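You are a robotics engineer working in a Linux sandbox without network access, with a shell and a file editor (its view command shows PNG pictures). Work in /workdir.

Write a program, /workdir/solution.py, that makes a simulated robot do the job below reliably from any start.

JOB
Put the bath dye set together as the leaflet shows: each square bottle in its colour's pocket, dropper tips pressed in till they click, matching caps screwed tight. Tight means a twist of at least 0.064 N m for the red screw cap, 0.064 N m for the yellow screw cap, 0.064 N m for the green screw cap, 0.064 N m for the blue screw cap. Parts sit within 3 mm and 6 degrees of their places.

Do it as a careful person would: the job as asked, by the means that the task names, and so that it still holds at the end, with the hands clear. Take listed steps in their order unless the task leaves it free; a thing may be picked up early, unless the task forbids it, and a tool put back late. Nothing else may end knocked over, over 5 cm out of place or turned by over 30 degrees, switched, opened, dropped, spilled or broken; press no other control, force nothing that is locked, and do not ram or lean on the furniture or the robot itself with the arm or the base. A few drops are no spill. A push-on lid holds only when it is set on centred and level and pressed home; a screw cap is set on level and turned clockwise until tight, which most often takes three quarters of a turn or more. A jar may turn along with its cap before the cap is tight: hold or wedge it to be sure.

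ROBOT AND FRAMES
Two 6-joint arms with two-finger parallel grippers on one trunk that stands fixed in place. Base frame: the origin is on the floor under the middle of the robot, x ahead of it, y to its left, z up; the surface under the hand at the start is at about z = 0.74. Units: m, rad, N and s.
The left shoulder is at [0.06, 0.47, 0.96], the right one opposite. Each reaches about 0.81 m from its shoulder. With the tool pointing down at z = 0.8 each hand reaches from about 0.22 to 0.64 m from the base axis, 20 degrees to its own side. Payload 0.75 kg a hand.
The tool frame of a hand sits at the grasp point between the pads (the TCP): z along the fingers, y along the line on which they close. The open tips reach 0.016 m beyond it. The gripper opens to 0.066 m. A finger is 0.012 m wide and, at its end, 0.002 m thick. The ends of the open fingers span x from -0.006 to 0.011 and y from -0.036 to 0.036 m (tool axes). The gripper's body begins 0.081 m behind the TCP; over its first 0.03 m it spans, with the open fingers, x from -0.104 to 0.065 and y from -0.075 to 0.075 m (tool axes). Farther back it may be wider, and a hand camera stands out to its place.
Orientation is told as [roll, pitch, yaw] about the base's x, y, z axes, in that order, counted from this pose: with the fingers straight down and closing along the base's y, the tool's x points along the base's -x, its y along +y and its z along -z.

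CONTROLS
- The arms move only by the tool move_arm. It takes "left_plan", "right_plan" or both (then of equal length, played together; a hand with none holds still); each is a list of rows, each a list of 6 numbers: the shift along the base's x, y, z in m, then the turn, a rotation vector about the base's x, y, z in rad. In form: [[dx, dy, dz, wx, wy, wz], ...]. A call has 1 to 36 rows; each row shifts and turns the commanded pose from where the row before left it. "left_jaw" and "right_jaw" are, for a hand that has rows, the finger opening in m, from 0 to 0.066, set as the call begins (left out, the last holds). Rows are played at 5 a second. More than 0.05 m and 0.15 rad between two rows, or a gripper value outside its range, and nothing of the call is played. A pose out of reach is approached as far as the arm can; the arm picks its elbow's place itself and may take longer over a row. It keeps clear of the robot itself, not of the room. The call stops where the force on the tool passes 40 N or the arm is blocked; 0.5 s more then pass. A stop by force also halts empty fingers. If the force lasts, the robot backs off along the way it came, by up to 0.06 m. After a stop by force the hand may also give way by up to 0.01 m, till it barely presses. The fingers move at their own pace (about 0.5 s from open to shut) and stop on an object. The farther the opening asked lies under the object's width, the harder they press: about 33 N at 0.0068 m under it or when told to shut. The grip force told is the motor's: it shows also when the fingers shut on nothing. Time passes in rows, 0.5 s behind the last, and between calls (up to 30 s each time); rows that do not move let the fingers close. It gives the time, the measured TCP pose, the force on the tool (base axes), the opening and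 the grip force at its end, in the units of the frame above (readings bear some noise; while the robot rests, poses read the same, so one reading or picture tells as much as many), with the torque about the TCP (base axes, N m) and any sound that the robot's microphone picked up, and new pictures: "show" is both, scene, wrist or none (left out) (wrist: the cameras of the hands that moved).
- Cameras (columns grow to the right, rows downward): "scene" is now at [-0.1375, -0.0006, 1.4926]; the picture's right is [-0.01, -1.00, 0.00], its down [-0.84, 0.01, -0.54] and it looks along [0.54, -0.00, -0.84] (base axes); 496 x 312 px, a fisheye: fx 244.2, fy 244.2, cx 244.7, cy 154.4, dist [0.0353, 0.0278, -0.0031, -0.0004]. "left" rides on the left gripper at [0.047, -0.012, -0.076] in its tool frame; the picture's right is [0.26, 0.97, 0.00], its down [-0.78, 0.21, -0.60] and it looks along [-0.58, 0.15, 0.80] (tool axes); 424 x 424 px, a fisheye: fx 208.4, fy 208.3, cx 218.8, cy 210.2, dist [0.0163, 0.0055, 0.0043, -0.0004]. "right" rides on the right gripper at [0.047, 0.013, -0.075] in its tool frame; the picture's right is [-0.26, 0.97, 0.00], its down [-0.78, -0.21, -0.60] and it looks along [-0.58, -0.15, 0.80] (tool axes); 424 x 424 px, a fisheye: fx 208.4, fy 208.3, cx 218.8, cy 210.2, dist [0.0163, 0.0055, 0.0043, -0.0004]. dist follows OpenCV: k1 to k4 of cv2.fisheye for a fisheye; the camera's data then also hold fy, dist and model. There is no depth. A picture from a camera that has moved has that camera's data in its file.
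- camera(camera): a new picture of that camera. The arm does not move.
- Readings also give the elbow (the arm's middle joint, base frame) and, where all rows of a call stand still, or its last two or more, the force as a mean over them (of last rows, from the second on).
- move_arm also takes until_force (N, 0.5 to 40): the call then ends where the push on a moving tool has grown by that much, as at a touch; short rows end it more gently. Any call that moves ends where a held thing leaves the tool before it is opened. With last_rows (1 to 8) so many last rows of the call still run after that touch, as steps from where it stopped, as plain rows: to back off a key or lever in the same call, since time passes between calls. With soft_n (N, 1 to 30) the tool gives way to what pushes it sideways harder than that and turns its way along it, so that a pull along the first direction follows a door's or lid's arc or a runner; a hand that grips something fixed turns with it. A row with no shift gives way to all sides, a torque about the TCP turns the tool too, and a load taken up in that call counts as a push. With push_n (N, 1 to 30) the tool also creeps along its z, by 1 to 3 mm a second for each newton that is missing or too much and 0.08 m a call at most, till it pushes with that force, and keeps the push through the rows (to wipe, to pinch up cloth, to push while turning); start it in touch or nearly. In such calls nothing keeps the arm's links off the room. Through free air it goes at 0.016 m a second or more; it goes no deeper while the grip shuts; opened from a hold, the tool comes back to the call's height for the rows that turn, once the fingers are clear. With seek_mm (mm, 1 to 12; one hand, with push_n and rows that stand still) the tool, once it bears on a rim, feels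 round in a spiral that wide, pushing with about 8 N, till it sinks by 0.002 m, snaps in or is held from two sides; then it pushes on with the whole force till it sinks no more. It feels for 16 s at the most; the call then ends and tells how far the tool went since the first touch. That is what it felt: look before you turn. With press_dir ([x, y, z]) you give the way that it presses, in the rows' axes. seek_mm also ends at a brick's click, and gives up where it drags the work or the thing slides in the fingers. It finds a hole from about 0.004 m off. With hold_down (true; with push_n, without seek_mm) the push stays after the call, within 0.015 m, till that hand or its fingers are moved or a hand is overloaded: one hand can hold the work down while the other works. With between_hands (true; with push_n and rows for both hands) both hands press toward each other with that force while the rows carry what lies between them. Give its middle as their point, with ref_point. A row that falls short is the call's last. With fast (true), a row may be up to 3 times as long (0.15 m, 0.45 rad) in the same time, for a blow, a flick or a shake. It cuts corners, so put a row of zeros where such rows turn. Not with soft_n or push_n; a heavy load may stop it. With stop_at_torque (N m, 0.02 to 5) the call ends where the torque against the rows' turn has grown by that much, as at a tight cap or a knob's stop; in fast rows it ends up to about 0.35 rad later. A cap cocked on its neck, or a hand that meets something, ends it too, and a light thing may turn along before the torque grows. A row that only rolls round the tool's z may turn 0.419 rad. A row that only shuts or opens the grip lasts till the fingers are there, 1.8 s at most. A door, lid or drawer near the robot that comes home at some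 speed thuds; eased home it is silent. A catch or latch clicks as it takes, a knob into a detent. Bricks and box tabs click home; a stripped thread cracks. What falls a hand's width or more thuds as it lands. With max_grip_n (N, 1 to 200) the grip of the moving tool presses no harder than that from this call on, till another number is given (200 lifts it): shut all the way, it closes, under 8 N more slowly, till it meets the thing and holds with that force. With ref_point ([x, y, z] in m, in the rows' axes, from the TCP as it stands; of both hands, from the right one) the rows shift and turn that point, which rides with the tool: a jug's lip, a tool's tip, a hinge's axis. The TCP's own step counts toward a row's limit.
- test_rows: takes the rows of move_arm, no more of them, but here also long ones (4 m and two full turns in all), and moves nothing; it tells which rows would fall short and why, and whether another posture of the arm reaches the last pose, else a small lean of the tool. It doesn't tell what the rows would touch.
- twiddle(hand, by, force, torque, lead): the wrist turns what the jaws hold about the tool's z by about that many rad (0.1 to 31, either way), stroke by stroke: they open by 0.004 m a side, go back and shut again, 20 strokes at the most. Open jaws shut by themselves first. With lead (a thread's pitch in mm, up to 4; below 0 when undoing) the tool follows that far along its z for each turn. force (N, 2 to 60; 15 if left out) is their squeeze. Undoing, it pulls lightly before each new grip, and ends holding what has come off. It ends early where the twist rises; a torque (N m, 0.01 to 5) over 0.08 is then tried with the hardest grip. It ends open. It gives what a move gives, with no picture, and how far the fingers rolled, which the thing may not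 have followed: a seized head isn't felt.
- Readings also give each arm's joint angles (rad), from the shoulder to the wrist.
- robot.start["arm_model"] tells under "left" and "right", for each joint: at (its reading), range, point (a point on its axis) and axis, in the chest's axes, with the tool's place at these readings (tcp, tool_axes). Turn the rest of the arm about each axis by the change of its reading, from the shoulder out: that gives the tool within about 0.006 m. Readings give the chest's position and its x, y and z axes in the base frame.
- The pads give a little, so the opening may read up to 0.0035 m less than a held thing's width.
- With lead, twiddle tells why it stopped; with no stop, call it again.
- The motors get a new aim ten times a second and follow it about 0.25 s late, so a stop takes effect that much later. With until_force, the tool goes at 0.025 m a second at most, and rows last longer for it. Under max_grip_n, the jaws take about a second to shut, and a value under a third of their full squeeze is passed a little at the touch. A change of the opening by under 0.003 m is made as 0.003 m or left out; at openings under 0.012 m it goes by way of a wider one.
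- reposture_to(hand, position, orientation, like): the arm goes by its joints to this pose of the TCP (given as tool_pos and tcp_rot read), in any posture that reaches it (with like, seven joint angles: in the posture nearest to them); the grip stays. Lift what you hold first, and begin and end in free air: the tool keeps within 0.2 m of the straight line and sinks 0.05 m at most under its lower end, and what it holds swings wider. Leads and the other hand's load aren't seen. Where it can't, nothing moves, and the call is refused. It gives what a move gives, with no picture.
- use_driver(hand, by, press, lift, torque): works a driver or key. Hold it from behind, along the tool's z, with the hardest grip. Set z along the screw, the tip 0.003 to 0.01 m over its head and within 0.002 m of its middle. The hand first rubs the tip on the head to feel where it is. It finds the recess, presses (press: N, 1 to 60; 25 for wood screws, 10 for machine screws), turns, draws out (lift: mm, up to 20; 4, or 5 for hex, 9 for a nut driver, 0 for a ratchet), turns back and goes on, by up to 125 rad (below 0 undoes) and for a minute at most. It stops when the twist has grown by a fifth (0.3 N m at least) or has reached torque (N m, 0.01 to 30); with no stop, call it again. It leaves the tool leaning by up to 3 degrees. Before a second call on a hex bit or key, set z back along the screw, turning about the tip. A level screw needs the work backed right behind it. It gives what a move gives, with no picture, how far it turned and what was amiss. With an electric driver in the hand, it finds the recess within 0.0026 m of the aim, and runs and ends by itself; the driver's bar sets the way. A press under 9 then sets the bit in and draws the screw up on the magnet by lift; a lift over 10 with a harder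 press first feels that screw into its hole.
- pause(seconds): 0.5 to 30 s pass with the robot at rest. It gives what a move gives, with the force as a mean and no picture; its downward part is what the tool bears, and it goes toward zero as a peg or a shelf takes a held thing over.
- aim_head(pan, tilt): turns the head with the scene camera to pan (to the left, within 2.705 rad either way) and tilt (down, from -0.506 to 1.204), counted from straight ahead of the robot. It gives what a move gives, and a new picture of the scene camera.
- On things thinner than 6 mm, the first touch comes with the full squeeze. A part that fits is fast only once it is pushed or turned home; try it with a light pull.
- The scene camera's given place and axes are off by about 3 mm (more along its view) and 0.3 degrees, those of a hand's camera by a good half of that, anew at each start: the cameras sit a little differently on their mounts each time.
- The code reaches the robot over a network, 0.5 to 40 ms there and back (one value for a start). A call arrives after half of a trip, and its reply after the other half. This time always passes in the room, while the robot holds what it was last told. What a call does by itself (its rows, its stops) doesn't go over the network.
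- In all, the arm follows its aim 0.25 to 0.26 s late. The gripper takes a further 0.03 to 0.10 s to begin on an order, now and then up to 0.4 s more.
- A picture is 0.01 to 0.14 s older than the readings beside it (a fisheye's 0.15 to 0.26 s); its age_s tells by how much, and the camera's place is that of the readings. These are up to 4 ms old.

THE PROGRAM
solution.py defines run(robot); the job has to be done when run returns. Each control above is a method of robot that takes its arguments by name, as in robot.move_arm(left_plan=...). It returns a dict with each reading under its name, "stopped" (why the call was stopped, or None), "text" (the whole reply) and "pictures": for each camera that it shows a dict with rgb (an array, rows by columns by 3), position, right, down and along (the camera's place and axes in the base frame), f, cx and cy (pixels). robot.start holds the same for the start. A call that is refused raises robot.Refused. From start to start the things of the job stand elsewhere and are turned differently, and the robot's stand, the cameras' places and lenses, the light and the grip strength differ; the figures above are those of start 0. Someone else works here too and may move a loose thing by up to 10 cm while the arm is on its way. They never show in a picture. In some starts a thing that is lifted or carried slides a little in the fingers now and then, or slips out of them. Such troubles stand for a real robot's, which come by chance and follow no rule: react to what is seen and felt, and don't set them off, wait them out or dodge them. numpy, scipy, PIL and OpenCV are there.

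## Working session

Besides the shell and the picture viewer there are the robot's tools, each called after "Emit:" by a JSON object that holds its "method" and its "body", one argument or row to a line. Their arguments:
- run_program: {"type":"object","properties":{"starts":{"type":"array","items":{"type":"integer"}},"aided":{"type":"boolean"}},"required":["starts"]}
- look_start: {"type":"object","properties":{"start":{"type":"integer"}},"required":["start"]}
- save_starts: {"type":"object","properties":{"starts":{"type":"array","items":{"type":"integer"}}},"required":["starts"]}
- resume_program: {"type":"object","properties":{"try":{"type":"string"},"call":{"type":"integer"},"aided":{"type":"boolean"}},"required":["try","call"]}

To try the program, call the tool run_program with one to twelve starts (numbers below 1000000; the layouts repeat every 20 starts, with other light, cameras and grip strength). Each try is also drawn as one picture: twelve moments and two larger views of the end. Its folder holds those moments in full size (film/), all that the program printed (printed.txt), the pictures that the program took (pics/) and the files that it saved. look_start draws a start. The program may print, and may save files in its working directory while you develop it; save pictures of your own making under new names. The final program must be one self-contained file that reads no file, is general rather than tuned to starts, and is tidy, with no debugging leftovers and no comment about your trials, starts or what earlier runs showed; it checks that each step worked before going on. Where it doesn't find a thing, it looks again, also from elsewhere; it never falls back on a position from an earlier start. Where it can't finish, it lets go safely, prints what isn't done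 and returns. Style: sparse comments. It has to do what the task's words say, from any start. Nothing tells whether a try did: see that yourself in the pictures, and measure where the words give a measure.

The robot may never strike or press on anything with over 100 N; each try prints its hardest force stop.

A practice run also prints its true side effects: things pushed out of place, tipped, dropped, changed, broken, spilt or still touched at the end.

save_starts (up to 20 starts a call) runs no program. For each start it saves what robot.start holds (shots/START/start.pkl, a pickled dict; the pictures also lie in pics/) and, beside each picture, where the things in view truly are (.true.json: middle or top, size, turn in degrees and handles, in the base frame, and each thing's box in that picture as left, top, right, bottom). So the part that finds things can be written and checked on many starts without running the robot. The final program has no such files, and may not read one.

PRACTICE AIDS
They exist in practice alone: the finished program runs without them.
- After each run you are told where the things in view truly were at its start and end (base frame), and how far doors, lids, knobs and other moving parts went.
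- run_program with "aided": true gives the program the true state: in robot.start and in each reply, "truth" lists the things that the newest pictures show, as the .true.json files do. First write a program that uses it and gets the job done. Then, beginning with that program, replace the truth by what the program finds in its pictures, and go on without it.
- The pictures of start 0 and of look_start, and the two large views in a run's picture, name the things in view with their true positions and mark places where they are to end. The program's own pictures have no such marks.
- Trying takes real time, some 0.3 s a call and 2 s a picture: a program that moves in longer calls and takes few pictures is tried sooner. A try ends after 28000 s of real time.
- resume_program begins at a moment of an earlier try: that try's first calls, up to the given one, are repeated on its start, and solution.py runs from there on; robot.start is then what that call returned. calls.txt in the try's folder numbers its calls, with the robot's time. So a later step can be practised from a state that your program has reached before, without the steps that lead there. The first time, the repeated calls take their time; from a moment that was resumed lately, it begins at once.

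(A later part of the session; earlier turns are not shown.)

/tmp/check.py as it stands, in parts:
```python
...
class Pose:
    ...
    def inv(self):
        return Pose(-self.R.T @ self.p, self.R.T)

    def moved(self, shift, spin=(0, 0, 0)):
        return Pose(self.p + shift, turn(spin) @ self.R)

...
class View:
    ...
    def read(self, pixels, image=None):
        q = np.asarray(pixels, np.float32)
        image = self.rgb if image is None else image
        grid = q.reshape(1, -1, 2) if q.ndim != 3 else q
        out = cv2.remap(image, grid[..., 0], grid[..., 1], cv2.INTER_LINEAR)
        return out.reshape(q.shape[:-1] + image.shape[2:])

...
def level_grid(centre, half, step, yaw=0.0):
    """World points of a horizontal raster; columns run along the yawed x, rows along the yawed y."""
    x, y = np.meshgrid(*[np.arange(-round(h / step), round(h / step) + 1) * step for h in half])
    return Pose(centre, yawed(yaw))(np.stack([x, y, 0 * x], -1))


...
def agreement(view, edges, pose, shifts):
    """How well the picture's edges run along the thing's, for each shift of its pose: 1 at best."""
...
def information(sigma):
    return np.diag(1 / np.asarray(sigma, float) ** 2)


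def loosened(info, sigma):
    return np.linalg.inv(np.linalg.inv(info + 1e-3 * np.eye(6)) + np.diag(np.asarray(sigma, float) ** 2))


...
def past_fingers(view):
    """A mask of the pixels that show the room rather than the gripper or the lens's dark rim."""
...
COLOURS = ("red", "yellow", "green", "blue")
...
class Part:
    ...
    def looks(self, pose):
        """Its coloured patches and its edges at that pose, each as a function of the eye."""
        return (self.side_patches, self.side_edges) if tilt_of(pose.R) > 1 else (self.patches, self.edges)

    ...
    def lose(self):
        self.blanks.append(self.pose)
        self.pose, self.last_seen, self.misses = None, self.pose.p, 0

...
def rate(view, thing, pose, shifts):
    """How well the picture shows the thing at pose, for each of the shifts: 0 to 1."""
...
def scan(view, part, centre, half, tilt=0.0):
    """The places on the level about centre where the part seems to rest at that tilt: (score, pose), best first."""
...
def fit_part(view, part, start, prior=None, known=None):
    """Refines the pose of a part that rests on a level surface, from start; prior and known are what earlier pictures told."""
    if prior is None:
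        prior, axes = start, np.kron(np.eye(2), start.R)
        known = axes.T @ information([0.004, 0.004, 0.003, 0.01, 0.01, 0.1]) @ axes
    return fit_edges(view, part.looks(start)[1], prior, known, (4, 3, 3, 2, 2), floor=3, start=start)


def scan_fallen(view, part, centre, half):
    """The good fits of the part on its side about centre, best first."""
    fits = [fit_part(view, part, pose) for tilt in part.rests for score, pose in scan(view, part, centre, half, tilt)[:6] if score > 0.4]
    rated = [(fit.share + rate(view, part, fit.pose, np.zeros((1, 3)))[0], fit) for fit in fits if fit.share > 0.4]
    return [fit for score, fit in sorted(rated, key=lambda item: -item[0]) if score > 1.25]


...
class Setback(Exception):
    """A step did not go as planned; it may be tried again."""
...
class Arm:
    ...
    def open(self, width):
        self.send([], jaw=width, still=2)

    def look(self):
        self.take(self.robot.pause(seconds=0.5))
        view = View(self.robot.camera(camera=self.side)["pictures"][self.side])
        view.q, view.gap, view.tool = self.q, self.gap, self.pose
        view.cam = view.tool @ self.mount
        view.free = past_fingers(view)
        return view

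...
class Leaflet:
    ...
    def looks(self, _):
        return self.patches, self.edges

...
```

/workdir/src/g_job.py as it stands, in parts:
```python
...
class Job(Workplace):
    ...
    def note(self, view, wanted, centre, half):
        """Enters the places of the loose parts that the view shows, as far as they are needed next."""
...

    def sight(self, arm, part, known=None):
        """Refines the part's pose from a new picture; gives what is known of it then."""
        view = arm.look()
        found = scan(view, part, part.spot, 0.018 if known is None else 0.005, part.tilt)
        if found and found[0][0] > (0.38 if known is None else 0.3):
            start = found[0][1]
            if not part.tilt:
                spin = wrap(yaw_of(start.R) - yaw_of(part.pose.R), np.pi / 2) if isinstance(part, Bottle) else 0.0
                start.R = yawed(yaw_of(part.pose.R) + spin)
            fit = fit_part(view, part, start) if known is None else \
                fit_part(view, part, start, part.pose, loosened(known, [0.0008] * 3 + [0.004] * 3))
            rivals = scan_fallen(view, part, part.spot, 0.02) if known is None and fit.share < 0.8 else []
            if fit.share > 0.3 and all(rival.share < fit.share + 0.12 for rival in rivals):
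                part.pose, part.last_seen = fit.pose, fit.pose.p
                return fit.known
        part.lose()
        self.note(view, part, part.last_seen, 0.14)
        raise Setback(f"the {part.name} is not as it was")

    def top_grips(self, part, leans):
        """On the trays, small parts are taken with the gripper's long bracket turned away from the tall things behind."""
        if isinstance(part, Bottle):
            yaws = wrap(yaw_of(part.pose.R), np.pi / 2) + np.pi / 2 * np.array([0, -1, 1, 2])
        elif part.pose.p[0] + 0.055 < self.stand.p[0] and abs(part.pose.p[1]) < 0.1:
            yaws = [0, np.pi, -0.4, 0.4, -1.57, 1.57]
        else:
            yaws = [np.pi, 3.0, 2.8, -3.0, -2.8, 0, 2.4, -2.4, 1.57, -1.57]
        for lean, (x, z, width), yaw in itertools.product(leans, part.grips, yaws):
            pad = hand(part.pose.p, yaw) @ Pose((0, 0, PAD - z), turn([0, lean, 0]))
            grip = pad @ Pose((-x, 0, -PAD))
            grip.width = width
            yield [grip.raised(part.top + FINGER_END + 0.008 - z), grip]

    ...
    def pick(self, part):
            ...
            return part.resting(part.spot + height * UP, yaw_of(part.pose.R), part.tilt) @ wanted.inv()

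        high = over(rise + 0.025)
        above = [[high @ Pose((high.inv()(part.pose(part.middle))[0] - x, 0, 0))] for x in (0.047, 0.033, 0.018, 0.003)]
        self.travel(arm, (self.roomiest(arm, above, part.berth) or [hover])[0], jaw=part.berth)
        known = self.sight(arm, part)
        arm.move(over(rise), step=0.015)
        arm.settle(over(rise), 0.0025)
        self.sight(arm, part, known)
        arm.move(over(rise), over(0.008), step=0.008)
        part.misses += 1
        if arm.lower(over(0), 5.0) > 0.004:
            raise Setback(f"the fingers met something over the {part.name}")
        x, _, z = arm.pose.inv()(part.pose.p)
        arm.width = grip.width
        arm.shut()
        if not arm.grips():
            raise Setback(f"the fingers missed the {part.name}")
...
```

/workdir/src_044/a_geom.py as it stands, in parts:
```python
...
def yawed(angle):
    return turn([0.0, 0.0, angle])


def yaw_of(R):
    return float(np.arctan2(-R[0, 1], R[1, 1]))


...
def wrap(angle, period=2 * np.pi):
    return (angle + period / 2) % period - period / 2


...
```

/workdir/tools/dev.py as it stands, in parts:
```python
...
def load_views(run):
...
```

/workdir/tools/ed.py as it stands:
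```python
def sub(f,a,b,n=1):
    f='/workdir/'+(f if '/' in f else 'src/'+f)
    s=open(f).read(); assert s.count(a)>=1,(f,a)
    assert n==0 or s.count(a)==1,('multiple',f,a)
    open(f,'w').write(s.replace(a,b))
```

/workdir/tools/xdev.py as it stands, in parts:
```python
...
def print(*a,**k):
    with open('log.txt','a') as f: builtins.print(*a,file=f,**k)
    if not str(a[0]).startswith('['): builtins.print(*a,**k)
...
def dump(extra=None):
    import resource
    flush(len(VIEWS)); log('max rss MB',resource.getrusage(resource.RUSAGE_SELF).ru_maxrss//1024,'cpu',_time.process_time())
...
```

View /tmp/p.png

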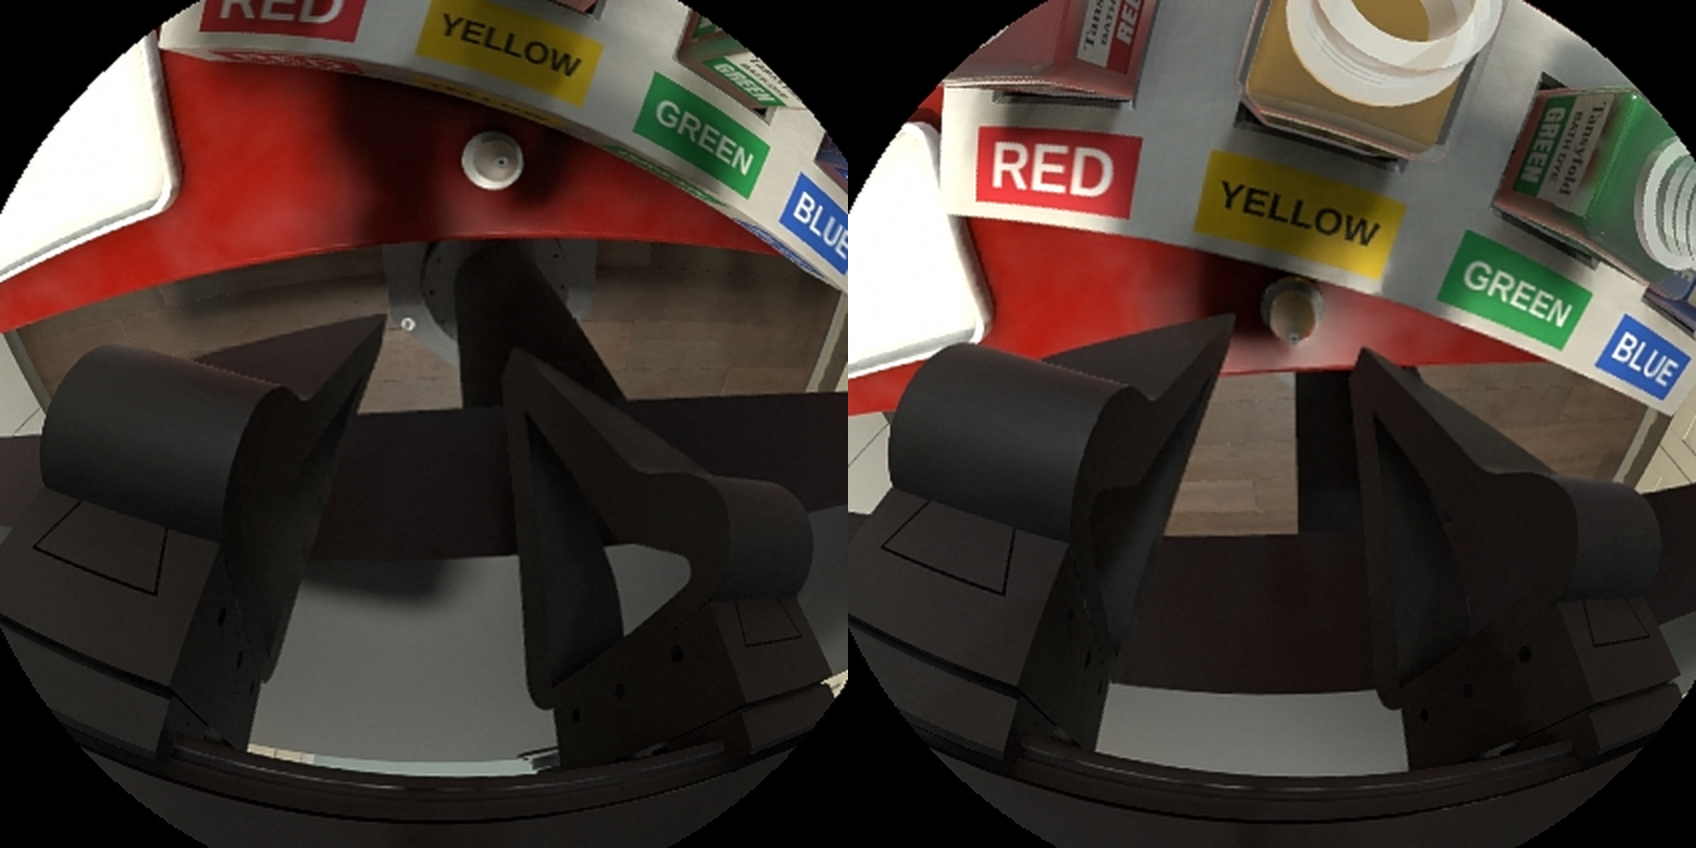

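```bash
cd /workdir && ls tools && cat tools/m1.py && cat tools/mk.sh tools/mkr.sh && cat src/b_edges.py
```

```text
a1.py
a2.py
a3.py
a4.py
a5.py
a6.py
base.py
bench.py
bench2.py
bench3.py
bench4.py
dev.py
drop.py
e1.py
e10.py
e11.py
e12.py
e2.py
e3.py
e4.py
e5.py
e6.py
e7.py
e8.py
e9.py
ed.py
k1.py
k10.py
k11.py
k12.py
k13.py
k14.py
k15.py
k16.py
k17.py
k18.py
k19.py
k2.py
k20.py
k21.py
k22.py
k23.py
k24.py
k25.py
k3.py
k30.py
k31.py
k32.py
k33.py
k34.py
k35.py
k4.py
k40.py
k41.py
k42.py
k43.py
k44.py
k45.py
k46.py
k5.py
k50.py
k51.py
k6.py
k60.py
k61.py
k62.py
k63.py
k64.py
k65.py
k66.py
k67.py
k68.py
k69.py
k7.py
k70.py
k71.py
k72.py
k73.py
k74.py
k75.py
k76.py
k77.py
k78.py
k79.py
k8.py
k80.py
k9.py
kin.py
lay.py
lg.sh
m1.py
m2.py
m3.py
mk.sh
mkbench.py
mkbench3.py
mkr.sh
mont.py
reach.py
recon.py
slides.py
sm.sh
sv.py
t1.py
t2.py
t3.py
t4.py
t5.py
t6.py
t7.py
t8.py
t9.py
vis.py
xdev.py
xlib.py
_run=run
def run(robot,snap=None):
    global Job
    job=begin(robot,snap); J=Job; Job=lambda r:job
    try: _run(robot)
    except Abort as e: log('ABORT',e)
    finally: dump(); log('END pictures',SPY.pics)
#!/bin/bash
cd /workdir; cat src/[a-y]_*.py tools/xdev.py $1 > solution.py; python3 -m py_compile solution.py
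#!/bin/bash
# mkr.sh RUN CALL [FITTED] [EXTRA.py] : build for a resume; stop once FITTED parts are in
cd /workdir; sed "s/snap=None/snap=('$1',$2)/" tools/m1.py > tools/m2.py
if [ -n "$3" ]; then cat >> tools/m2.py <<EOT
def _stop(j,p):
    if len(j.fitted)>=$3 and not (isinstance(p,Cap) and p in j.fitted): raise Abort('far enough')
wrapm(Job,'advance',before=_stop)
EOT
fi
[ -n "$4" ] && cat $4 >> tools/m2.py
/workdir/tools/mk.sh tools/m2.py


BLOWN_OUT = 243


class Edges:
    """Samples on a thing's edges: point, tangent, outward normal, and the colour step expected outward."""

    def __init__(self, point, tangent, normal, step, group=0):
        self.point, self.tangent, self.normal = point, tangent, normal
        self.step = np.broadcast_to(np.asarray(step, float), point.shape).copy()
        self.group = np.broadcast_to(group, len(point)).copy()

    def fields(self):
        return self.point, self.tangent, self.normal, self.step, self.group

    def __add__(self, other):
        return Edges(*[np.concatenate(pair) for pair in zip(self.fields(), other.fields())])

    def __getitem__(self, keep):
        return Edges(*[f[keep] for f in self.fields()])

    def __len__(self):
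        return len(self.point)


def joined(parts):
    return sum(parts[1:], parts[0])


def line(a, b, normal, step, group=0, spacing=0.003):
    a, b = np.array(a, float), np.array(b, float)
    t = np.linspace(0, 1, max(2, int(norm(b - a) / spacing) + 1))[:, None]
    ones = np.ones_like(t)
    return Edges(a + t * (b - a), ones * unit(b - a), ones * np.array(normal, float), step, group)


def rectangle(centre, size, step, group=0, spacing=0.003, trim=0.003):
    sides = []
    for axis in (0, 1):
        along = np.eye(3)[1 - axis] * (size[1 - axis] / 2 - trim)
        for normal in (np.eye(3)[axis], -np.eye(3)[axis]):
            middle = np.array(centre) + normal * size[axis] / 2
            sides.append(line(middle - along, middle + along, normal, step, group, spacing))
    return joined(sides)


def circle(radius, z, step, group=0, count=48):
    a = np.arange(count) * 2 * np.pi / count
    normal = np.stack([np.cos(a), np.sin(a), 0 * a], 1)
    return Edges(normal * radius + z * UP, np.cross(UP, normal), normal, step, group)


def find_edges(view, edges, pose, reach, bias):
    """Looks across each projected sample for the expected step; gives its pixel, direction and strength."""
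    at = view.project(pose(edges.point))
    along = unit(view.project(pose(edges.point + 1e-4 * edges.tangent)) - at)
    across = along[:, ::-1] * [-1, 1]
    outward = view.project(pose(edges.point + 1e-4 * edges.normal)) - at
    across *= np.sign((outward * across).sum(1))[:, None]
    at = at + across * bias[edges.group, None]
    s = np.arange(-reach - 1, reach + 1.01, 0.5)
    track = at[:, None] + across[:, None] * s[:, None]
    profile = sum(view.read(track + k * along[:, None]) for k in (-1, 0, 1)) / 3
    change = (profile[:, 3:] - profile[:, :-3]) / 1.5
    slope = (change * edges.step[:, None]).sum(2)
    unsigned = ~edges.step.any(1)
    slope[unsigned] = np.linalg.norm(change[unsigned], axis=2) / np.sqrt(3)
    s = (s[3:] + s[:-3]) / 2
    k = np.argmax((slope * np.exp(-0.5 * (s / (reach + 0.5)) ** 2))[:, 1:-1], 1) + 1
    i = np.arange(len(at))
    a, b, c = slope[i, k - 1], slope[i, k], slope[i, k + 1]
    offset = s[k] + 0.25 * np.clip((a - c) / np.minimum(a - 2 * b + c, -1e-6), -2, 2)
    found = at + across * offset[:, None]
    seen = (np.minimum(view.read(at, view.free), view.read(found, view.free)) > 0.9) & (profile.min((1, 2)) < BLOWN_OUT)
    return found, across, np.where((b >= a) & (b >= c), b, 0) * seen, seen


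def agreement(view, edges, pose, shifts):
    """How well the picture's edges run along the thing's, for each shift of its pose: 1 at best."""
    if len(shifts) > 1000:
        return np.concatenate([agreement(view, edges, pose, shifts[i:i + 1000]) for i in range(0, len(shifts), 1000)])
    points = pose(edges.point)
    x, y = unit(view.project(pose(edges.point + 1e-4 * edges.tangent)) - view.project(points)).T
    pixels = view.project(points + shifts[:, None])
    free = view.read(pixels, view.free)
    agree = (view.read(pixels, view.grain) * np.stack([y * y - x * x, -2 * x * y], 1)).sum(2)
    return (agree * free).sum(1) / np.maximum(free.sum(1), 0.6 * len(edges))


def information(sigma):
    return np.diag(1 / np.asarray(sigma, float) ** 2)


def loosened(info, sigma):
    return np.linalg.inv(np.linalg.inv(info + 1e-3 * np.eye(6)) + np.diag(np.asarray(sigma, float) ** 2))


class Fit:
    """A pose found in a picture; info is what that picture tells of it, known includes the prior."""

    def __init__(self, pose, info, known, hits, seen):
        self.pose, self.info, self.known, self.hits, self.seen = pose, info, known, hits, seen
        self.share = hits / max(seen, 1)


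def fit_edges(view, model, prior, known, reaches, floor=5.0, start=None, blur=0.45, glare=0.25):
    """Refines a pose so that the edges of model(eye), eye being the camera in the thing's frame, meet the picture's.

    known is the prior's information on shifts along, then turns about, the thing's own axes.
    Each group of edges may lie a little outward or inward, as blur and glare make it.
    """
    pose, bias = start or prior, np.zeros(4)
    weight = np.diag(np.r_[np.zeros(6), np.full(4, 1 / glare ** 2)])
    weight[:6, :6] = known
    for reach in reaches:
        edges = model(pose.inv()(view.cam.p))
        found, across, strength, seen = find_edges(view, edges, pose, reach, bias)
        use = strength > floor
        if use.sum() < 6:
            return Fit(prior, np.zeros((6, 6)), known, 0, int(seen.sum()))
        point, found, across = edges.point[use], found[use], across[use]
        groups = np.eye(4)[edges.group[use]]
        scale = max(blur, reach / 4)
        for _ in range(3):
            def miss(x):
                return ((view.project((pose @ Pose(x[:3], turn(x[3:])))(point)) - found) * across).sum(1)
            r = miss(np.zeros(6))
            J = np.column_stack([(miss(1e-5 * e) - r) / 1e-5 for e in np.eye(6)] + [groups])
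            r = r + groups @ bias
            w = 1 / (1 + (r / scale) ** 2) ** 2 / (2 * scale) ** 2
            away = prior.inv() @ pose
            H = J.T @ (J * w[:, None]) + weight
            x = -np.linalg.solve(H, J.T @ (w * r) + weight @ np.r_[away.p, turn_of(away.R), bias])
            pose, bias = pose @ Pose(x[:3], turn(x[3:6])), bias + x[6:]
    total = np.linalg.inv(np.linalg.inv(H)[:6, :6])
    return Fit(pose, total - known, total, int((np.abs(r) < 1.8 * blur).sum()), int(seen.sum()))
```

```bash
cd /workdir && cat tools/xdev.py | head -150; cat tools/k80.py | head -40; cat tools/xlib.py | head -60
```

```text
# ---- development hooks
import sys, pickle, time as _time
np.set_printoptions(suppress=True,linewidth=220,precision=2)
VIEWS=[]
import builtins
def print(*a,**k):
    with open('log.txt','a') as f: builtins.print(*a,file=f,**k)
    if not str(a[0]).startswith('['): builtins.print(*a,**k)
def flush(upto):
    for i in range(upto):
        if VIEWS[i] is None: continue
        tag,v=VIEWS[i]; VIEWS[i]=None
        d={k:x for k,x in v.__dict__.items() if k not in ('free','smooth','grain','likeness')}; d['rgb']=v.rgb.astype(np.uint8)
        for k in list(d):
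            if isinstance(d[k],Pose): d[k]=('pose',d[k].p,d[k].R)
        with open('views.seq','ab') as f: pickle.dump((tag,d),f)
def keep(v,tag=''):
    flush(len(VIEWS)); VIEWS.append((tag,v)); return v
def dump(extra=None):
    import resource
    flush(len(VIEWS)); log('max rss MB',resource.getrusage(resource.RUSAGE_SELF).ru_maxrss//1024,'cpu',_time.process_time())
class Spy:
    def __init__(s,robot): s._r=robot; s.start=robot.start; s.Refused=robot.Refused; s.truth=robot.start.get('truth'); s.n=0; s.t=0; s.pics=0
    def __getattr__(s,name):
        f=getattr(s._r,name)
        def call(**k):
            r=f(**k); s.n+=1; s.t=r.get('time_s',s.t)
            if r.get('pictures'): s.pics+=1; s.truth=r.get('truth')
            ex=[ln for ln in r.get('text','').split('\n') if any(w in ln for w in ('heard','reach','stopped','short'))]
            if name=='test_rows' and 'body' not in r['text'] and 'would fall short' in r['text']: print(f'[{s.n}] test_rows says',r['text'][:300].replace('\n',' | '))
            if ex and name!='test_rows': print(f'[{s.n} {s.t:.1f}]',name,'TEXT',*ex)
            return r
        return call
SPY=None
def log(*a): print(f'[{SPY.n} {SPY.t:.1f}]',*a)
def P3(P): return f'{P.p*1e3} yaw {np.degrees(yaw_of(P.R)):.1f}'+(f' tilt {np.degrees(tilt_of(P.R)):.0f}' if 0.3<tilt_of(P.R)<2.8 else '')
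import inspect
def caller(k=2): return inspect.stack(0)[k].function
_look=Arm.look
def look(self):
    v=_look(self); v.truth=SPY.truth; v.side=self.side; v.call=SPY.n; v.load=self.load and self.load.name; v.held=self.held
    keep(v,caller()); return v
Arm.look=look
_fit=fit_edges
def fit_edges(view,model,prior,known,*a,**k):
    f=_fit(view,model,prior,known,*a,**k); d=prior.to(f.pose)
    log(f'   v{len(VIEWS)-1} fit {caller()} {f.hits}/{f.seen} at {f.pose.p*1e3} moved {d[:3]*1e3} {np.degrees(d[3:])}')
    view.__dict__.setdefault('fits',[]).append((getattr(getattr(model,'__self__',None),'name','stand' if caller()!='fit_mount' else 'mount'),f.pose.p,f.pose.R,prior.p,prior.R))
    return f
_match=match_stand
def match_stand(view,*a,**k):
    r=_match(view,*a,**k); log('   match',round(r[0],2),r[1] and P3(r[1]))
    if view.tool is None: view.truth=SPY.truth; keep(view,'scene')
    return r
_cal=Arm.calibrate
def cal(self,s,st):
    r=_cal(self,s,st); log(self.side,'offsets',np.degrees(r[0]),'stand',P3(r[1]),'misfit %.1f'%r[2]); return r
Arm.calibrate=cal
def st(a,goal=None):
    s=f"{a.side} p {a.pose.p*1e3}"
    if goal is not None: m=goal.to(a.pose); s+=f" err {m[:3]*1e3} {np.degrees(m[3:])}"
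    return s+f" F {a.reply[a.side+'_force']} Mz {a.twist} gap {a.gap*1e3:.1f} g {a.reply[a.side+'_grasp_force']}"
def wrapm(cls,name,after=None,before=None):
    f=getattr(cls,name)
    def g(self,*a,**k):
        if before: before(self,*a,**k)
        r=f(self,*a,**k)
        if after: after(self,r,*a,**k)
        return r
    g.__name__=name; setattr(cls,name,g)
def truths(*names):
    return '; '.join(f"{t['name']} {t['centre']} y{t['yaw']:.0f} t{t['tilt']}" for t in (SPY.truth or []) if any(n in t['name'] for n in names))
def tname(part): return {'bottle':part.colour+' stock','cap':part.colour+' screw'}.get(part.sort,'dropper')
JOB=None
def snapshot(tag):
    import copy
    S={'arms':[{k:v for k,v in a.__dict__.items() if k not in('robot','reply','load')} for a in JOB.arms],'loads':[a.load and JOB.parts.index(a.load) for a in JOB.arms],
       'job':{k:v for k,v in JOB.__dict__.items() if k not in('robot','arms','righting')},'start':START0}
    import io
    class Pk(pickle.Pickler):
        def reducer_override(s,o):
            if isinstance(o,(Pose,View,Chain,Part,Leaflet)): return (dict,(),None,None,iter([('__cls',type(o).__name__)]+[(k,v) for k,v in o.__dict__.items() if k not in('smooth','grain','likeness','truth','fits','hull')]))
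            return NotImplemented
    with open(f'snap_{SPY.n}.pkl','wb') as f: Pk(f).dump(S)
    log('SNAP',tag)
def unsnap(path,robot):
    memo={}
    def re(o):
        if id(o) in memo: return memo[id(o)]
        if isinstance(o,dict) and '__cls' in o:
            c=globals()[o['__cls']]; x=c.__new__(c); memo[id(o)]=x; x.__dict__.update({k:re(v) for k,v in o.items() if k!='__cls'}); return x
        if isinstance(o,dict): return {k:re(v) for k,v in o.items()}
        if isinstance(o,list): return [re(v) for v in o]
        return o
    S=pickle.load(open(path,'rb')); global START0; START0=S['start']; now=robot.start; robot.start={**now,**START0}
    S=re(S); job=Job(robot); job.__dict__.update(S['job'])
    for a,d,l in zip(job.arms,S['arms'],S['loads']):
        a.__dict__.update(d); a.load=None if l is None else job.parts[l]; a.take(now)
    for p in job.parts: p.__dict__.setdefault('blanks',[])
    return job
START0=None
wrapm(Arm,'settle',after=lambda a,r,g,*x,**k:log('   settled',st(a,g)))
wrapm(Arm,'lower',after=lambda a,r,g,*x,**k:log('   lowered left %.1f'%(r*1e3),st(a,g)))
wrapm(Arm,'shut',after=lambda a,r,*x,**k:log('   shut',st(a)))
wrapm(Arm,'open',after=lambda a,r,*x,**k:log('   open',st(a)))
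wrapm(Arm,'bear',after=lambda a,r,poses,push=0,**k:log('      bear',push,st(a,poses[-1]),'q5 %.2f lag %.1f strain %.3f'%(a.q[5],a.sign*1e3*(a.q[5]-a.aim_q[5]),(a.twist+a.windup)/2)))
wrapm(Arm,'admits',after=lambda a,r,g:r or log('   not admitted',P3(g)))
wrapm(Job,'advance',before=lambda j,p:snapshot(p.name))
for n_ in('place','put_down'): wrapm(Job,n_,before=lambda j,a,p,n_=n_:log('==',n_,a.side,p.name,p.pose and P3(p.pose)))
wrapm(Job,'put_down',after=lambda j,r,a,p:log('   put down',P3(p.pose)))
wrapm(Job,'choose_grip',after=lambda j,r,p:log('== pick',r[0].side,p.name,P3(p.pose),'grip',r[2].p*1e3,'z',r[2].R[:,2],'x',r[2].R[:,0],'q',r[0].posture(r[2]),'righting',[(a.side,len(h)) for a,h in j.righting.items()] if p.tilt else ''))
wrapm(Job,'resting_place',after=lambda j,r,a,p,h,*x:a.load and log('   resting place',r and (P3(r),a.posture(r@h.inv()))))
wrapm(Job,'slide_stand',before=lambda j,w:(j.stand_home and snapshot('return'),log('== slide',P3(j.stand),np.array(w)*1e3)),after=lambda j,r,w:log('   pulled',P3(j.stand),truths('stand','tray')))
wrapm(Arm,'drag',after=lambda a,r,g:log('   dragged',st(a,g)))
wrapm(Job,'travel',before=lambda j,a,g,**k:log('      travel',a.side,P3(g),g.R[:,2],'q',a.q,'to',a.posture(g)))
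wrapm(Job,'screw',before=lambda j,a,c,h:log('== screw'))
wrapm(Job,'screw',after=lambda j,r,a,c,h:log('   screwed',c.turned))
wrapm(Job,'sight_cap',after=lambda j,r,a,c,d:log('   cap height %.1f'%(r*1e3)))
wrapm(Job,'tighten',after=lambda j,r,a,c,h:log('   tightened',truths(tname(c))))
wrapm(Job,'sight',after=lambda j,r,a,p,*x:log('      in tool',a.pose.inv()(p.pose.p)*1e3,truths(tname(p)) if not x else ''))
wrapm(Job,'sight_load',after=lambda j,r,v,a:log('      held',a.held.p*1e3,np.degrees(turn_of(a.held.R@DOWNWARD)),'|',truths(tname(a.load)) if a.load.sort!='dropper tip' else [(t['centre'],t['tilt']) for t in SPY.truth or [] if 'dropper' in t['name'] and norm(np.array(t['centre'])-a.pose.p)<0.04]))
wrapm(Job,'note',after=lambda j,r,*x:log('   noted',[(p.name[:22],np.round(p.pose.p[:2]*1e3).tolist(),p.tilt) for p in j.parts if p.pose and p not in j.fitted]))
_rate=rate
def rate(view,part,pose,shifts):
    r=_rate(view,part,pose,shifts)
    if sys._getframe(1).f_code.co_name=='sight_cap': log('      cap rate %.2f'%r.max(),shifts[np.argmax(r)]*1e3)
    return r
_scan=scan
def scan(view,part,centre,half,tilt=0.0):
    r=_scan(view,part,centre,half,tilt); log('      scan',part.sort,part.colour,half,tilt,[(round(s,2),np.round(p.p[:2]*1e3).tolist()) for s,p in r[:6]]); return r
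class Abort(BaseException): pass
GUARD={'setbacks':12,'time':2600,'n':0,'t0':None}
def guard(j):
    GUARD['n']+=1
    if GUARD['n']>GUARD['setbacks']: raise Abort('too many setbacks')
wrapm(Job,'recover',before=guard)
_send=Arm.send
GOAL=[None]
def send(self,*a,**k):
    GUARD['t0']=GUARD['t0'] or SPY.t
    if SPY.t-GUARD['t0']>GUARD['time']: raise Abort('too long')
    r=_send(self,*a,**k)
    if GOAL[0] is not None:
        foot=self.held(self.load.bottom*UP) if self.load else PAD*UP; log('      step foot err',(self.pose(foot)-GOAL[0](foot))*1e3,np.degrees(GOAL[0].to(self.pose)[3:]),'F',self.reply[self.side+'_force'],'q-aim',(self.q-self.aim_q)*1e3)
    return r
Arm.send=send
_lower=Arm.lower
def lower(self,goal,force):
exec(open('/workdir/tools/k30.py').read())
import glob,re
for d in sorted(glob.glob('/workdir/runs/043_start*')):
    run=d.split('/')[-1]
    c=sorted(int(re.search(r'snap_(\d+)',f).group(1)) for f in glob.glob(d+'/snap_*.pkl'))
    j=snap(run,c[0]); l=find_leaflet(j.scene); print(run,l.pose.to(j.leaflet.pose)*1e3)

import pickle
np.set_printoptions(suppress=True,linewidth=220,precision=2)
def truth(st,name): return [t for t in st['truth'] if t['name']==name]
VIEWS=[]; START=None
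def keep(v,tag=''):
    VIEWS.append((tag,v)); return v
def dump(extra=None):
    out=[]
    for tag,v in VIEWS:
        d=dict(v.__dict__); d['rgb']=v.rgb.astype(np.uint8); d.pop('free')
        for k in list(d):
            if isinstance(d[k],Pose): d[k]=('pose',d[k].p,d[k].R)
        out.append((tag,d))
    pickle.dump((out,extra),open('views.pkl','wb'))
def rep(a,goal=None,tag=''):
    l=a.reply; s=f"{l['time_s']:.1f} {a.side} {tag} p {a.pose.p*1e3}"
    if goal is not None: m=goal.to(a.pose); s+=f" err {m[:3]*1e3} {np.degrees(m[3:])}"
    s+=f" F {a.force} M {l[a.side+'_moment']} gap {a.gap*1e3:.1f} g {l[a.side+'_grasp_force']}"
    ex=[ln for ln in l['text'].split('\n') if not ln.startswith(('time_s','left_','right_','chest','head','left joints','right joints'))]
    print(s,*ex)
def true_stand(st):
    t=truth(st,'dye stand')[0]; return Pose([*t['centre'][:2],STAND_TOP],yawed(np.radians(t['yaw'])))
def quick_cal(a,stand,poses=((0,0,.93,0,0),(-.03,.04,.88,0.5,0),(0,0,.88,-.8,0),(-0.02,0.0,.86,0,0)),spread=(0.001,0.001,0.001,0.008)):
    E_=stand_edges(); S=[]
    c=stand.p.copy(); d=(c-a.chain.shoulder)[:2]
    if norm(d)>0.53: c[:2]=a.chain.shoulder[:2]+unit(d)*0.53
    cur=stand
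    for dx,dy,z,yaw,pitch in poses:
        g=hand([c[0]+dx,c[1]+dy*a.sign,z],yaw*a.sign).moved([0,0,0],[0,pitch,0]); a.move(g,jaw=OPEN,still=1)
        v=keep(a.look(),'cal'); P=cur
        if not S:
            f=a.fit_mount(v); print('mount',a.mount.p*1e3,f.hits,f.seen)
            sc,P=match_stand(v,cur.p,0.05,yaw_of(cur.R)+np.radians(np.arange(-9,10,3))); print('match',sc)
        f=fit_edges(v,lambda p:E_,P,information([.02,.02,.02,.1,.1,.1]),(10,8,6,4,3,2,2))
        v.force=a.force; v.aim_q=a.aim_q.copy(); v.seen=v.cam.inv()@f.pose; v.info=f.info
        S.append((v,v.seen,f.info)); d=cur.to(f.pose)
        cur=a.calibrate(S,stand,spread)
        print('fit',f.hits,f.seen,d[:3]*1e3,np.degrees(d[3:]),'offs',np.degrees(a.offsets),'stand',cur.p*1e3,np.degrees(yaw_of(cur.R)),'res',np.abs(a.residual).max(1))
    return cur
def state(arms): return {a.side:(a.offsets,a.mount.p,a.mount.R,a.slack,a.slack_cov,a.aim.p,a.aim.R,a.aim_q) for a in arms}
def tell(a,*names):
    for t in a.robot.camera(camera='scene')['truth']:
        if any(n in t['name'] for n in names): print('   truth',t['name'],t['centre'],t['yaw'],t['tilt'])
def scene_stand(robot):
    v=View(robot.start['pictures']['scene']); E_=stand_edges()
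    sc,P=match_stand(v,(.4,0.05),0.3,np.radians(np.arange(-180,180,6)))
    f=fit_edges(v,lambda p:E_,P,information([.01,.01,.003,.01,.01,.1]),(2,1.5,1))
    return Pose([*f.pose.p[:2],STAND_TOP],yawed(yaw_of(f.pose.R)))
def tilted(point,yaw,pitch): return Pose(point,yawed(yaw)@turn([0,pitch,0])@DOWNWARD)
def go(a,*g,tag='',within=0.0008,**o):
    a.move(*g,**o); a.settle(g[-1],within); rep(a,g[-1],tag)
def both(robot):
    L,R=Arm(robot,'left'),Arm(robot,'right')
    R.resync(hand([0.3,-0.35,1.0])); L.resync(hand([0.3,0.1,0.98])); return L,R
def restore(robot,S):
    out=[]
    st=dict(robot.start); st.update(S['start']); st['pictures']=S['start']['pictures']
    class Rb: pass
    for side in ('left','right'):
```

```bash
cd /workdir && cat tools/k30.py; cat tools/ed.py; sed -n 1,200p src/a_geom.py | grep -n "class View" ; sed -n '/^class View/,$p' src/a_geom.py; du -sh runs; ls runs | sed 's/_.*//' | uniq -c | tail -12; nproc
```

```text
exec(open('/workdir/tools/dev.py').read())
import io
def snap(run,call):
    memo={}
    def re(o):
        if id(o) in memo: return memo[id(o)]
        if isinstance(o,dict) and '__cls' in o:
            c=globals()[o['__cls']]; x=c.__new__(c); memo[id(o)]=x; x.__dict__.update({k:re(v) for k,v in o.items() if k!='__cls'}); return x
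        if isinstance(o,dict): return {k:re(v) for k,v in o.items()}
        if isinstance(o,list): return [re(v) for v in o]
        return o
    S=pickle.load(open(f'/workdir/runs/{run}/snap_{call}.pkl','rb'))
    class R: start={**start(int(run.split('start')[1])%20),**S['start']}
    S=re(S); j=Job(R); j.__dict__.update(S['job'])
    for a,d,l in zip(j.arms,S['arms'],S['loads']):
        a.__dict__.update(d); a.load=None if l is None else j.parts[l]
    for p in j.parts: p.__dict__.setdefault('blanks',[])
    return j
def roomimg(j,marks=(),sc=3):
    grid,room=j.table_room()
    rgb=j.scene.sample(grid); free=j.scene.sample(grid,j.scene.free)
    a=rgb*(0.5+0.5*free[...,None]); b=a.copy(); b[room<0.006]=b[room<0.006]*0.4+np.array([0,90,120]); 
    out=[]
    for im in (a,b):
        im=cv2.resize(np.clip(im,0,255).astype(np.uint8),None,fx=sc,fy=sc,interpolation=cv2.INTER_NEAREST)
        for pts,col in marks:
            for q in ((pts-grid[0,0])[:,:2]/RASTER+0.5)*sc: cv2.circle(im,(int(q[0]),int(q[1])),1,col,-1)
        out.append(np.ascontiguousarray(im.transpose(1,0,2)[::-1,::-1]))
    return out
def outl(st): return st(rectangle((0,0,TABLE-STAND_TOP),(0.26,0.084),0,trim=0).point)
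def sub(f,a,b,n=1):
    f='/workdir/'+(f if '/' in f else 'src/'+f)
    s=open(f).read(); assert s.count(a)>=1,(f,a)
    assert n==0 or s.count(a)==1,('multiple',f,a)
    open(f,'w').write(s.replace(a,b))
80:class View:
class View:
    """A fisheye picture and the pose of its camera."""

    def __init__(self, picture):
        self.rgb = np.asarray(picture["rgb"], np.float32)
        self.f = np.array([picture["f"], picture.get("fy", picture["f"])])
        self.centre = np.array([picture["cx"], picture["cy"]])
        self.k = np.asarray(picture.get("dist", np.zeros(4)), float)
        axes = np.array([picture["right"], picture["down"], picture["along"]]).T
        self.cam = Pose(picture["position"], squared_up(axes))
        self.free = np.ones(self.rgb.shape[:2], np.float32)
        self.tool = None

    def bend(self, t):
        s = t * t
        return t * (1 + s * (self.k[0] + s * (self.k[1] + s * (self.k[2] + s * self.k[3]))))

    def project(self, points):
        c = (np.asarray(points) - self.cam.p) @ self.cam.R
        r = np.hypot(c[..., 0], c[..., 1]) + 1e-12
        angle = np.minimum(np.arctan2(r, c[..., 2]), 1.6)
        return c[..., :2] * (self.bend(angle) / r)[..., None] * self.f + self.centre

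    def read(self, pixels, image=None):
        q = np.asarray(pixels, np.float32)
        image = self.rgb if image is None else image
        grid = q.reshape(1, -1, 2) if q.ndim != 3 else q
        out = cv2.remap(image, grid[..., 0], grid[..., 1], cv2.INTER_LINEAR)
        return out.reshape(q.shape[:-1] + image.shape[2:])

    def sample(self, points, image=None):
        return self.read(self.project(points), image)

    def hide(self, points):
        """Marks the pixels within the points' outline as showing nothing of use."""
        cv2.fillConvexPoly(self.free, cv2.convexHull(np.round(self.project(points)).astype(np.int32)), 0)

    @cached_property
    def smooth(self):
        return cv2.GaussianBlur(self.rgb, (0, 0), 0.8)

    @cached_property
    def grain(self):
        """The direction across the edges as a doubled angle, of length 1 where they are strong."""
        gx, gy = [cv2.Sobel(self.smooth, cv2.CV_32F, *order) / 8 for order in ((1, 0), (0, 1))]
        xx, xy, yy = (gx * gx).mean(2), (gx * gy).mean(2), (gy * gy).mean(2)
        return np.stack([xx - yy, 2 * xy], -1) / (xx + yy + 2.5 ** 2)[..., None]

    @cached_property
    def likeness(self):
        """How much each pixel looks like each of the colours, like white, and dimmer than something near it."""
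        hue, _, top = np.moveaxis(cv2.cvtColor(self.smooth, cv2.COLOR_RGB2HSV), -1, 0)
        saturation = (top - self.smooth.min(-1)) / (top + 10)
        out = {colour: ramp(saturation, 0.55 * full, full) * ramp(np.abs(wrap(hue - middle, 360)), width + 6, width - 4)
               for colour, (middle, width, full) in HUES.items()}
        low = self.smooth.min(-1)
        dim = ramp(low / (cv2.dilate(low, np.ones((21, 21), np.uint8)) + 1), 0.85, 0.7)
        return {**out, "white": ramp(saturation, 0.45, 0.28) * ramp(top, 55, 105), "dim": dim}


def level_grid(centre, half, step, yaw=0.0):
    """World points of a horizontal raster; columns run along the yawed x, rows along the yawed y."""
    x, y = np.meshgrid(*[np.arange(-round(h / step), round(h / step) + 1) * step for h in half])
    return Pose(centre, yawed(yaw))(np.stack([x, y, 0 * x], -1))


def box(x, y, z, spacing=0.012):
    """Points that fill a box, given its extent along each axis."""
    axes = [np.linspace(low, high, int((high - low) / spacing) + 2) for low, high in (x, y, z)]
    return np.stack(np.meshgrid(*axes), -1).reshape(-1, 3)
13G	runs
      1 034
      1 035
      1 036
      1 037
      2 038
      1 039
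      1 040
      1 041
      4 042
     12 043
     12 044
     12 045
2
```

```bash
cd /workdir && cat tools/dev.py | head -60; sed -n '/def look/,/^    def /p' src/d_arm.py; sed -n '/^def past_fingers/,/^def /p' src/c_fingers.py
```

```text
import sys,glob,json,pickle,time,os
exec(''.join(open(f).read() for f in sorted(glob.glob('/workdir/src/[a-y]_*.py'))))
np.set_printoptions(suppress=True,linewidth=220,precision=2)
def start(s): return pickle.load(open(f'/workdir/shots/{s}/start.pkl','rb'))
def things(s):
    T={}
    for c in ['scene','left','right']:
        for t in json.load(open(f'/workdir/shots/{s}/pics/000_{c}.true.json'))['things']: T[(t['name'],tuple(t['centre']))]=t
    return list(T.values())
def named(T,n): return [t for t in T if t['name']==n]
def show(name,ims,cols=3):
    ims=[np.clip(i,0,255).astype(np.uint8) for i in ims]
    H=max(i.shape[0] for i in ims);W=max(i.shape[1] for i in ims)
    ims=[np.pad(i,((0,H-i.shape[0]),(0,W-i.shape[1]),(0,0))) for i in ims]
    while len(ims)%cols: ims.append(ims[0]*0)
    cv2.imwrite(f'/workdir/view/{name}.png',np.vstack([np.hstack(ims[i:i+cols]) for i in range(0,len(ims),cols)])[...,::-1])
def crop(view,P,half=60,sc=4,marks=(),text=''):
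    c=np.round(view.project(P)).astype(int) if len(P)==3 else np.array(P)
    M=np.array([[-sc,0,(half+c[0])*sc],[0,-sc,(half+c[1])*sc]],float)
    im=np.clip(cv2.warpAffine(view.rgb,M,(2*half*sc,2*half*sc),flags=cv2.INTER_CUBIC),0,255).astype(np.uint8)
    for pts,col in marks:
        for q in (pts if pts.shape[1]==2 else view.project(pts))@M[:,:2].T+M[:,2]: cv2.circle(im,(int(round(q[0]*8)),int(round(q[1]*8))),8,col,-1,cv2.LINE_AA,3)
    cv2.putText(im,text,(4,14),0,0.45,(255,255,0),1)
    return im
def load_views(run):
    V=[]; out=[]; extra=None; g=glob.glob(f'/workdir/runs/{run}/views.seq') or glob.glob(f'/workdir/runs/{run}*/views.seq')
    if g:
        with open(g[0],'rb') as f:
            while f.peek(1): out.append(pickle.load(f))
    else: out,extra=pickle.load(open(glob.glob(f'/workdir/runs/{run}*/views.pkl')[0],'rb'))
    for tag,d in out:
        v=View.__new__(View); v.__dict__.update({k:(Pose(x[1],x[2]) if isinstance(x,tuple) and len(x)==3 and x[0]=='pose' else x) for k,x in d.items()})
        v.rgb=v.rgb.astype(np.float32); v.free=np.ones(v.rgb.shape[:2],np.float32); v.tag=tag; V.append(v)
    return V,extra
def side(view,xy,z0,z1,half=0.022,px=0.00008,text=''):
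    d=unit(np.r_[xy-view.cam.p[:2],0]); r=np.cross(d,UP)
    u,z=np.meshgrid(np.arange(-half,half,px),np.arange(z1,z0,-px))
    P=np.r_[xy,0]+u[...,None]*r+z[...,None]*UP
    q=view.project(P).astype(np.float32); im=np.clip(cv2.remap(view.rgb,q[...,0],q[...,1],cv2.INTER_CUBIC),0,255).astype(np.uint8)
    for k in range(int(np.ceil(z0*200)),int(z1*200)+1):
        y=int(round((z1-k/200)/px)); cv2.putText(im,str(k*5),(2,y+4),0,0.4,(0,255,0),1)
        for j in range(-int(half*200),int(half*200)+1): cv2.circle(im,(int(round((j/200+half)/px)),y),1 if j else 2,(0,255,0),-1)
    cv2.putText(im,text,(60,14),0,0.5,(255,255,0),1)
    return im
    def look(self):
        self.take(self.robot.pause(seconds=0.5))
        view = View(self.robot.camera(camera=self.side)["pictures"][self.side])
        view.q, view.gap, view.tool = self.q, self.gap, self.pose
        view.cam = view.tool @ self.mount
        view.free = past_fingers(view)
        return view

    def fit_mount(self, views):
def past_fingers(view):
    """A mask of the pixels that show the room rather than the gripper or the lens's dark rim."""
    rows, cols = np.indices(view.rgb.shape[:2])
    free = (np.hypot(cols - view.centre[0], rows - view.centre[1]) < 1.1 * view.f[0]) & (rows < 0.86 * len(rows))
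    free = free.astype(np.uint8)
    for side in (-1, 1):
        pixels = np.round(view.project(view.tool(finger_sections(view.gap, side)))).astype(np.int32)
        for pair in zip(pixels, pixels[1:]):
            cv2.fillConvexPoly(free, cv2.convexHull(np.concatenate(pair)), 0)
    return cv2.erode(free, np.ones((3, 3), np.uint8)).astype(np.float32)
```

```bash
cd /workdir && cat > tools/k81.py <<'E'
exec(open('/workdir/tools/dev.py').read())
import re
res=[]
for d in sorted(glob.glob('/workdir/runs/04[35]_start*')):
    run=d.split('/')[-1]
    V,_=load_views(run)
    for i,v in enumerate(V[:-1]):
        w=V[i+1]
        if v.tag=='sight' and w.tag=='sight' and getattr(v,'fits',None) and w.call-v.call<7 and v.side==w.side:
            name,p,R,_,_=v.fits[0]
            col=[c for c in COLOURS if c in name][0]
            part=(Tip if 'dropper' in name else Cap if 'cap' in name else Bottle)(col)
            pose=Pose(p,R); part.pose=pose
            if part.tilt: continue
            w.free=past_fingers(w)
            def trial(pose):
                sh=level_grid((0,0,0),(0.005,0.005),0.0005).reshape(-1,3)
                e=part.looks(pose)[1](pose.inv()(w.cam.p))[::2]
                a=agreement(w,e,pose,sh); st=pose.moved(sh[np.argmax(a)])
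                f=fit_part(w,part,st,pose,information([0.001,0.001,0.003,0.01,0.01,0.05]))
                return a.max(),f.share,f.hits,rate(w,part,pose,sh).max()
            pos=trial(pose)
            neg=[trial(pose.moved(np.array(s))) for s in ((0.03,0,0),(-0.03,0,0),(0,0.03,0),(0,-0.03,0),(0.012,0,0),(0,0.012,0))]
            res.append((run,w.call,part.sort,pos,neg))
pickle.dump(res,open('/tmp/k81.pkl','wb'))
for s in ('bottle','dropper tip','cap'):
    P=np.array([r[3] for r in res if r[2]==s]); N=np.array([n for r in res if r[2]==s for n in r[4]])
    print(s,len(P),'pos pct 0,1,5,50\n',np.percentile(P,[0,1,5,50],axis=0),'\nneg pct 50,95,99,100\n',np.percentile(N,[50,95,99,100],axis=0))
for r in res:
    if r[3][3]<0.45: print(r[:3],np.array(r[3]))
E
time python tools/k81.py
```

```text
bottle 125 pos pct 0,1,5,50
 [[  0.74   0.68 177.     0.68]
 [  0.74   0.68 178.     0.74]
 [  0.76   0.69 179.2    0.75]
 [  0.79   0.75 195.     0.79]] 
neg pct 50,95,99,100
 [[  0.17   0.16  41.     0.03]
 [  0.44   0.3   79.     0.33]
 [  0.52   0.34  89.     0.5 ]
 [  0.54   0.39 103.     0.53]]
dropper tip 168 pos pct 0,1,5,50
 [[  0.19   0.11  12.     0.  ]
 [  0.65   0.78  87.67   0.26]
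 [  0.72   0.84  93.35   0.72]
 [  0.83   0.94 105.     0.83]] 
neg pct 50,95,99,100
 [[ 0.15  0.12 11.    0.1 ]
 [ 0.31  0.29 29.    0.27]
 [ 0.42  0.36 38.    0.33]
 [ 0.49  0.45 51.    0.4 ]]
cap 158 pos pct 0,1,5,50
 [[  0.61   0.53  82.     0.61]
 [  0.64   0.55  85.71   0.64]
 [  0.68   0.6   93.7    0.68]
 [  0.8    0.75 116.     0.8 ]] 
neg pct 50,95,99,100
 [[ 0.15  0.13 18.    0.  ]
 [ 0.45  0.31 46.    0.45]
 [ 0.51  0.4  62.    0.51]
 [ 0.62  0.48 75.    0.62]]
('043_start200', 317, 'dropper tip') [ 0.19  0.11 12.    0.  ]
('045_start303', 251, 'dropper tip') [ 0.64  0.79 89.    0.23]
('045_start303', 280, 'dropper tip') [ 0.65  0.81 91.    0.27]
real	2m59.790s
user	2m50.186s
sys	0m9.809s
```

```bash
cd /workdir && cp -r src src_044_keep 2>/dev/null; python - <<'E'
exec(open('/workdir/tools/ed.py').read())
s=open('/workdir/src/g_job.py').read()
a=s.index('    def sight(self, arm, part, known=None):'); b=s.index('    def top_grips(')
new='''    def spotted(self, view, part, half, least):
        """The part's pose within half of where it was, if colour and outline rate it at least so well."""
        pose = next((pose for score, pose in scan(view, part, part.spot, half, part.tilt) if score > least), None)
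        if pose and not part.tilt:
            spin = wrap(yaw_of(pose.R) - yaw_of(part.pose.R), np.pi / 2) if isinstance(part, Bottle) else 0.0
            pose.R = yawed(yaw_of(part.pose.R) + spin)
        return pose

    def give_up(self, view, part):
        part.lose()
        self.note(view, part, part.last_seen, 0.14)
        raise Setback(f"the {part.name} is not as it was")

    def sight(self, arm, part):
        """Refines the part's pose from a new picture; gives what is known of it then."""
        view = arm.look()
        start = self.spotted(view, part, 0.018, 0.38)
        fit = start and fit_part(view, part, start)
        rivals = scan_fallen(view, part, part.spot, 0.02) if fit and fit.share < 0.8 else []
        if not fit or fit.share <= 0.3 or any(rival.share >= fit.share + 0.12 for rival in rivals):
            self.give_up(view, part)
        part.pose, part.last_seen = fit.pose, fit.pose.p
        return fit.known

    def sight_closely(self, arm, part, known):
        """Refines it again from close by. Where its colour doesn't show from there, a clear outline will do."""
        view = arm.look()
        start = self.spotted(view, part, 0.005, 0.3)
        fit = fit_part(view, part, start or part.pose, part.pose, loosened(known, [0.0008] * 3 + [0.004] * 3))
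        if fit.share <= (0.3 if start else 0.6):
            self.give_up(view, part)
        part.pose, part.last_seen = fit.pose, fit.pose.p

'''
open('/workdir/src/g_job.py','w').write(s[:a]+new+s[b:])
sub('g_job.py','        self.sight(arm, part, known)\n','        self.sight_closely(arm, part, known)\n')
E
grep -n "self.sight(\|sight_closely\|give_up\|spotted" src/*.py; sed -n '/^class Pose/,/^def /p' src/a_geom.py | head -50; grep -n "__len__\|__bool__" src/*.py
```

```text
src/g_job.py:64:    def spotted(self, view, part, half, least):
src/g_job.py:72:    def give_up(self, view, part):
src/g_job.py:80:        start = self.spotted(view, part, 0.018, 0.38)
src/g_job.py:84:            self.give_up(view, part)
src/g_job.py:88:    def sight_closely(self, arm, part, known):
src/g_job.py:91:        start = self.spotted(view, part, 0.005, 0.3)
src/g_job.py:94:            self.give_up(view, part)
src/g_job.py:156:        known = self.sight(arm, part)
src/g_job.py:159:        self.sight_closely(arm, part, known)
class Pose:
    def __init__(self, p, R=None):
        self.p = np.array(p, float)
        self.R = np.eye(3) if R is None else np.array(R, float)

    def __call__(self, points):
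        return np.asarray(points, float) @ self.R.T + self.p

    def __matmul__(self, other):
        return Pose(self(other.p), self.R @ other.R)

    def inv(self):
        return Pose(-self.R.T @ self.p, self.R.T)

    def moved(self, shift, spin=(0, 0, 0)):
        return Pose(self.p + shift, turn(spin) @ self.R)

    def to(self, other):
        return np.r_[other.p - self.p, turn_of(other.R @ self.R.T)]

    def raised(self, height):
        return Pose(self.p + height * UP, self.R)


def squared_up(M):
src/b_edges.py:23:    def __len__(self):
```

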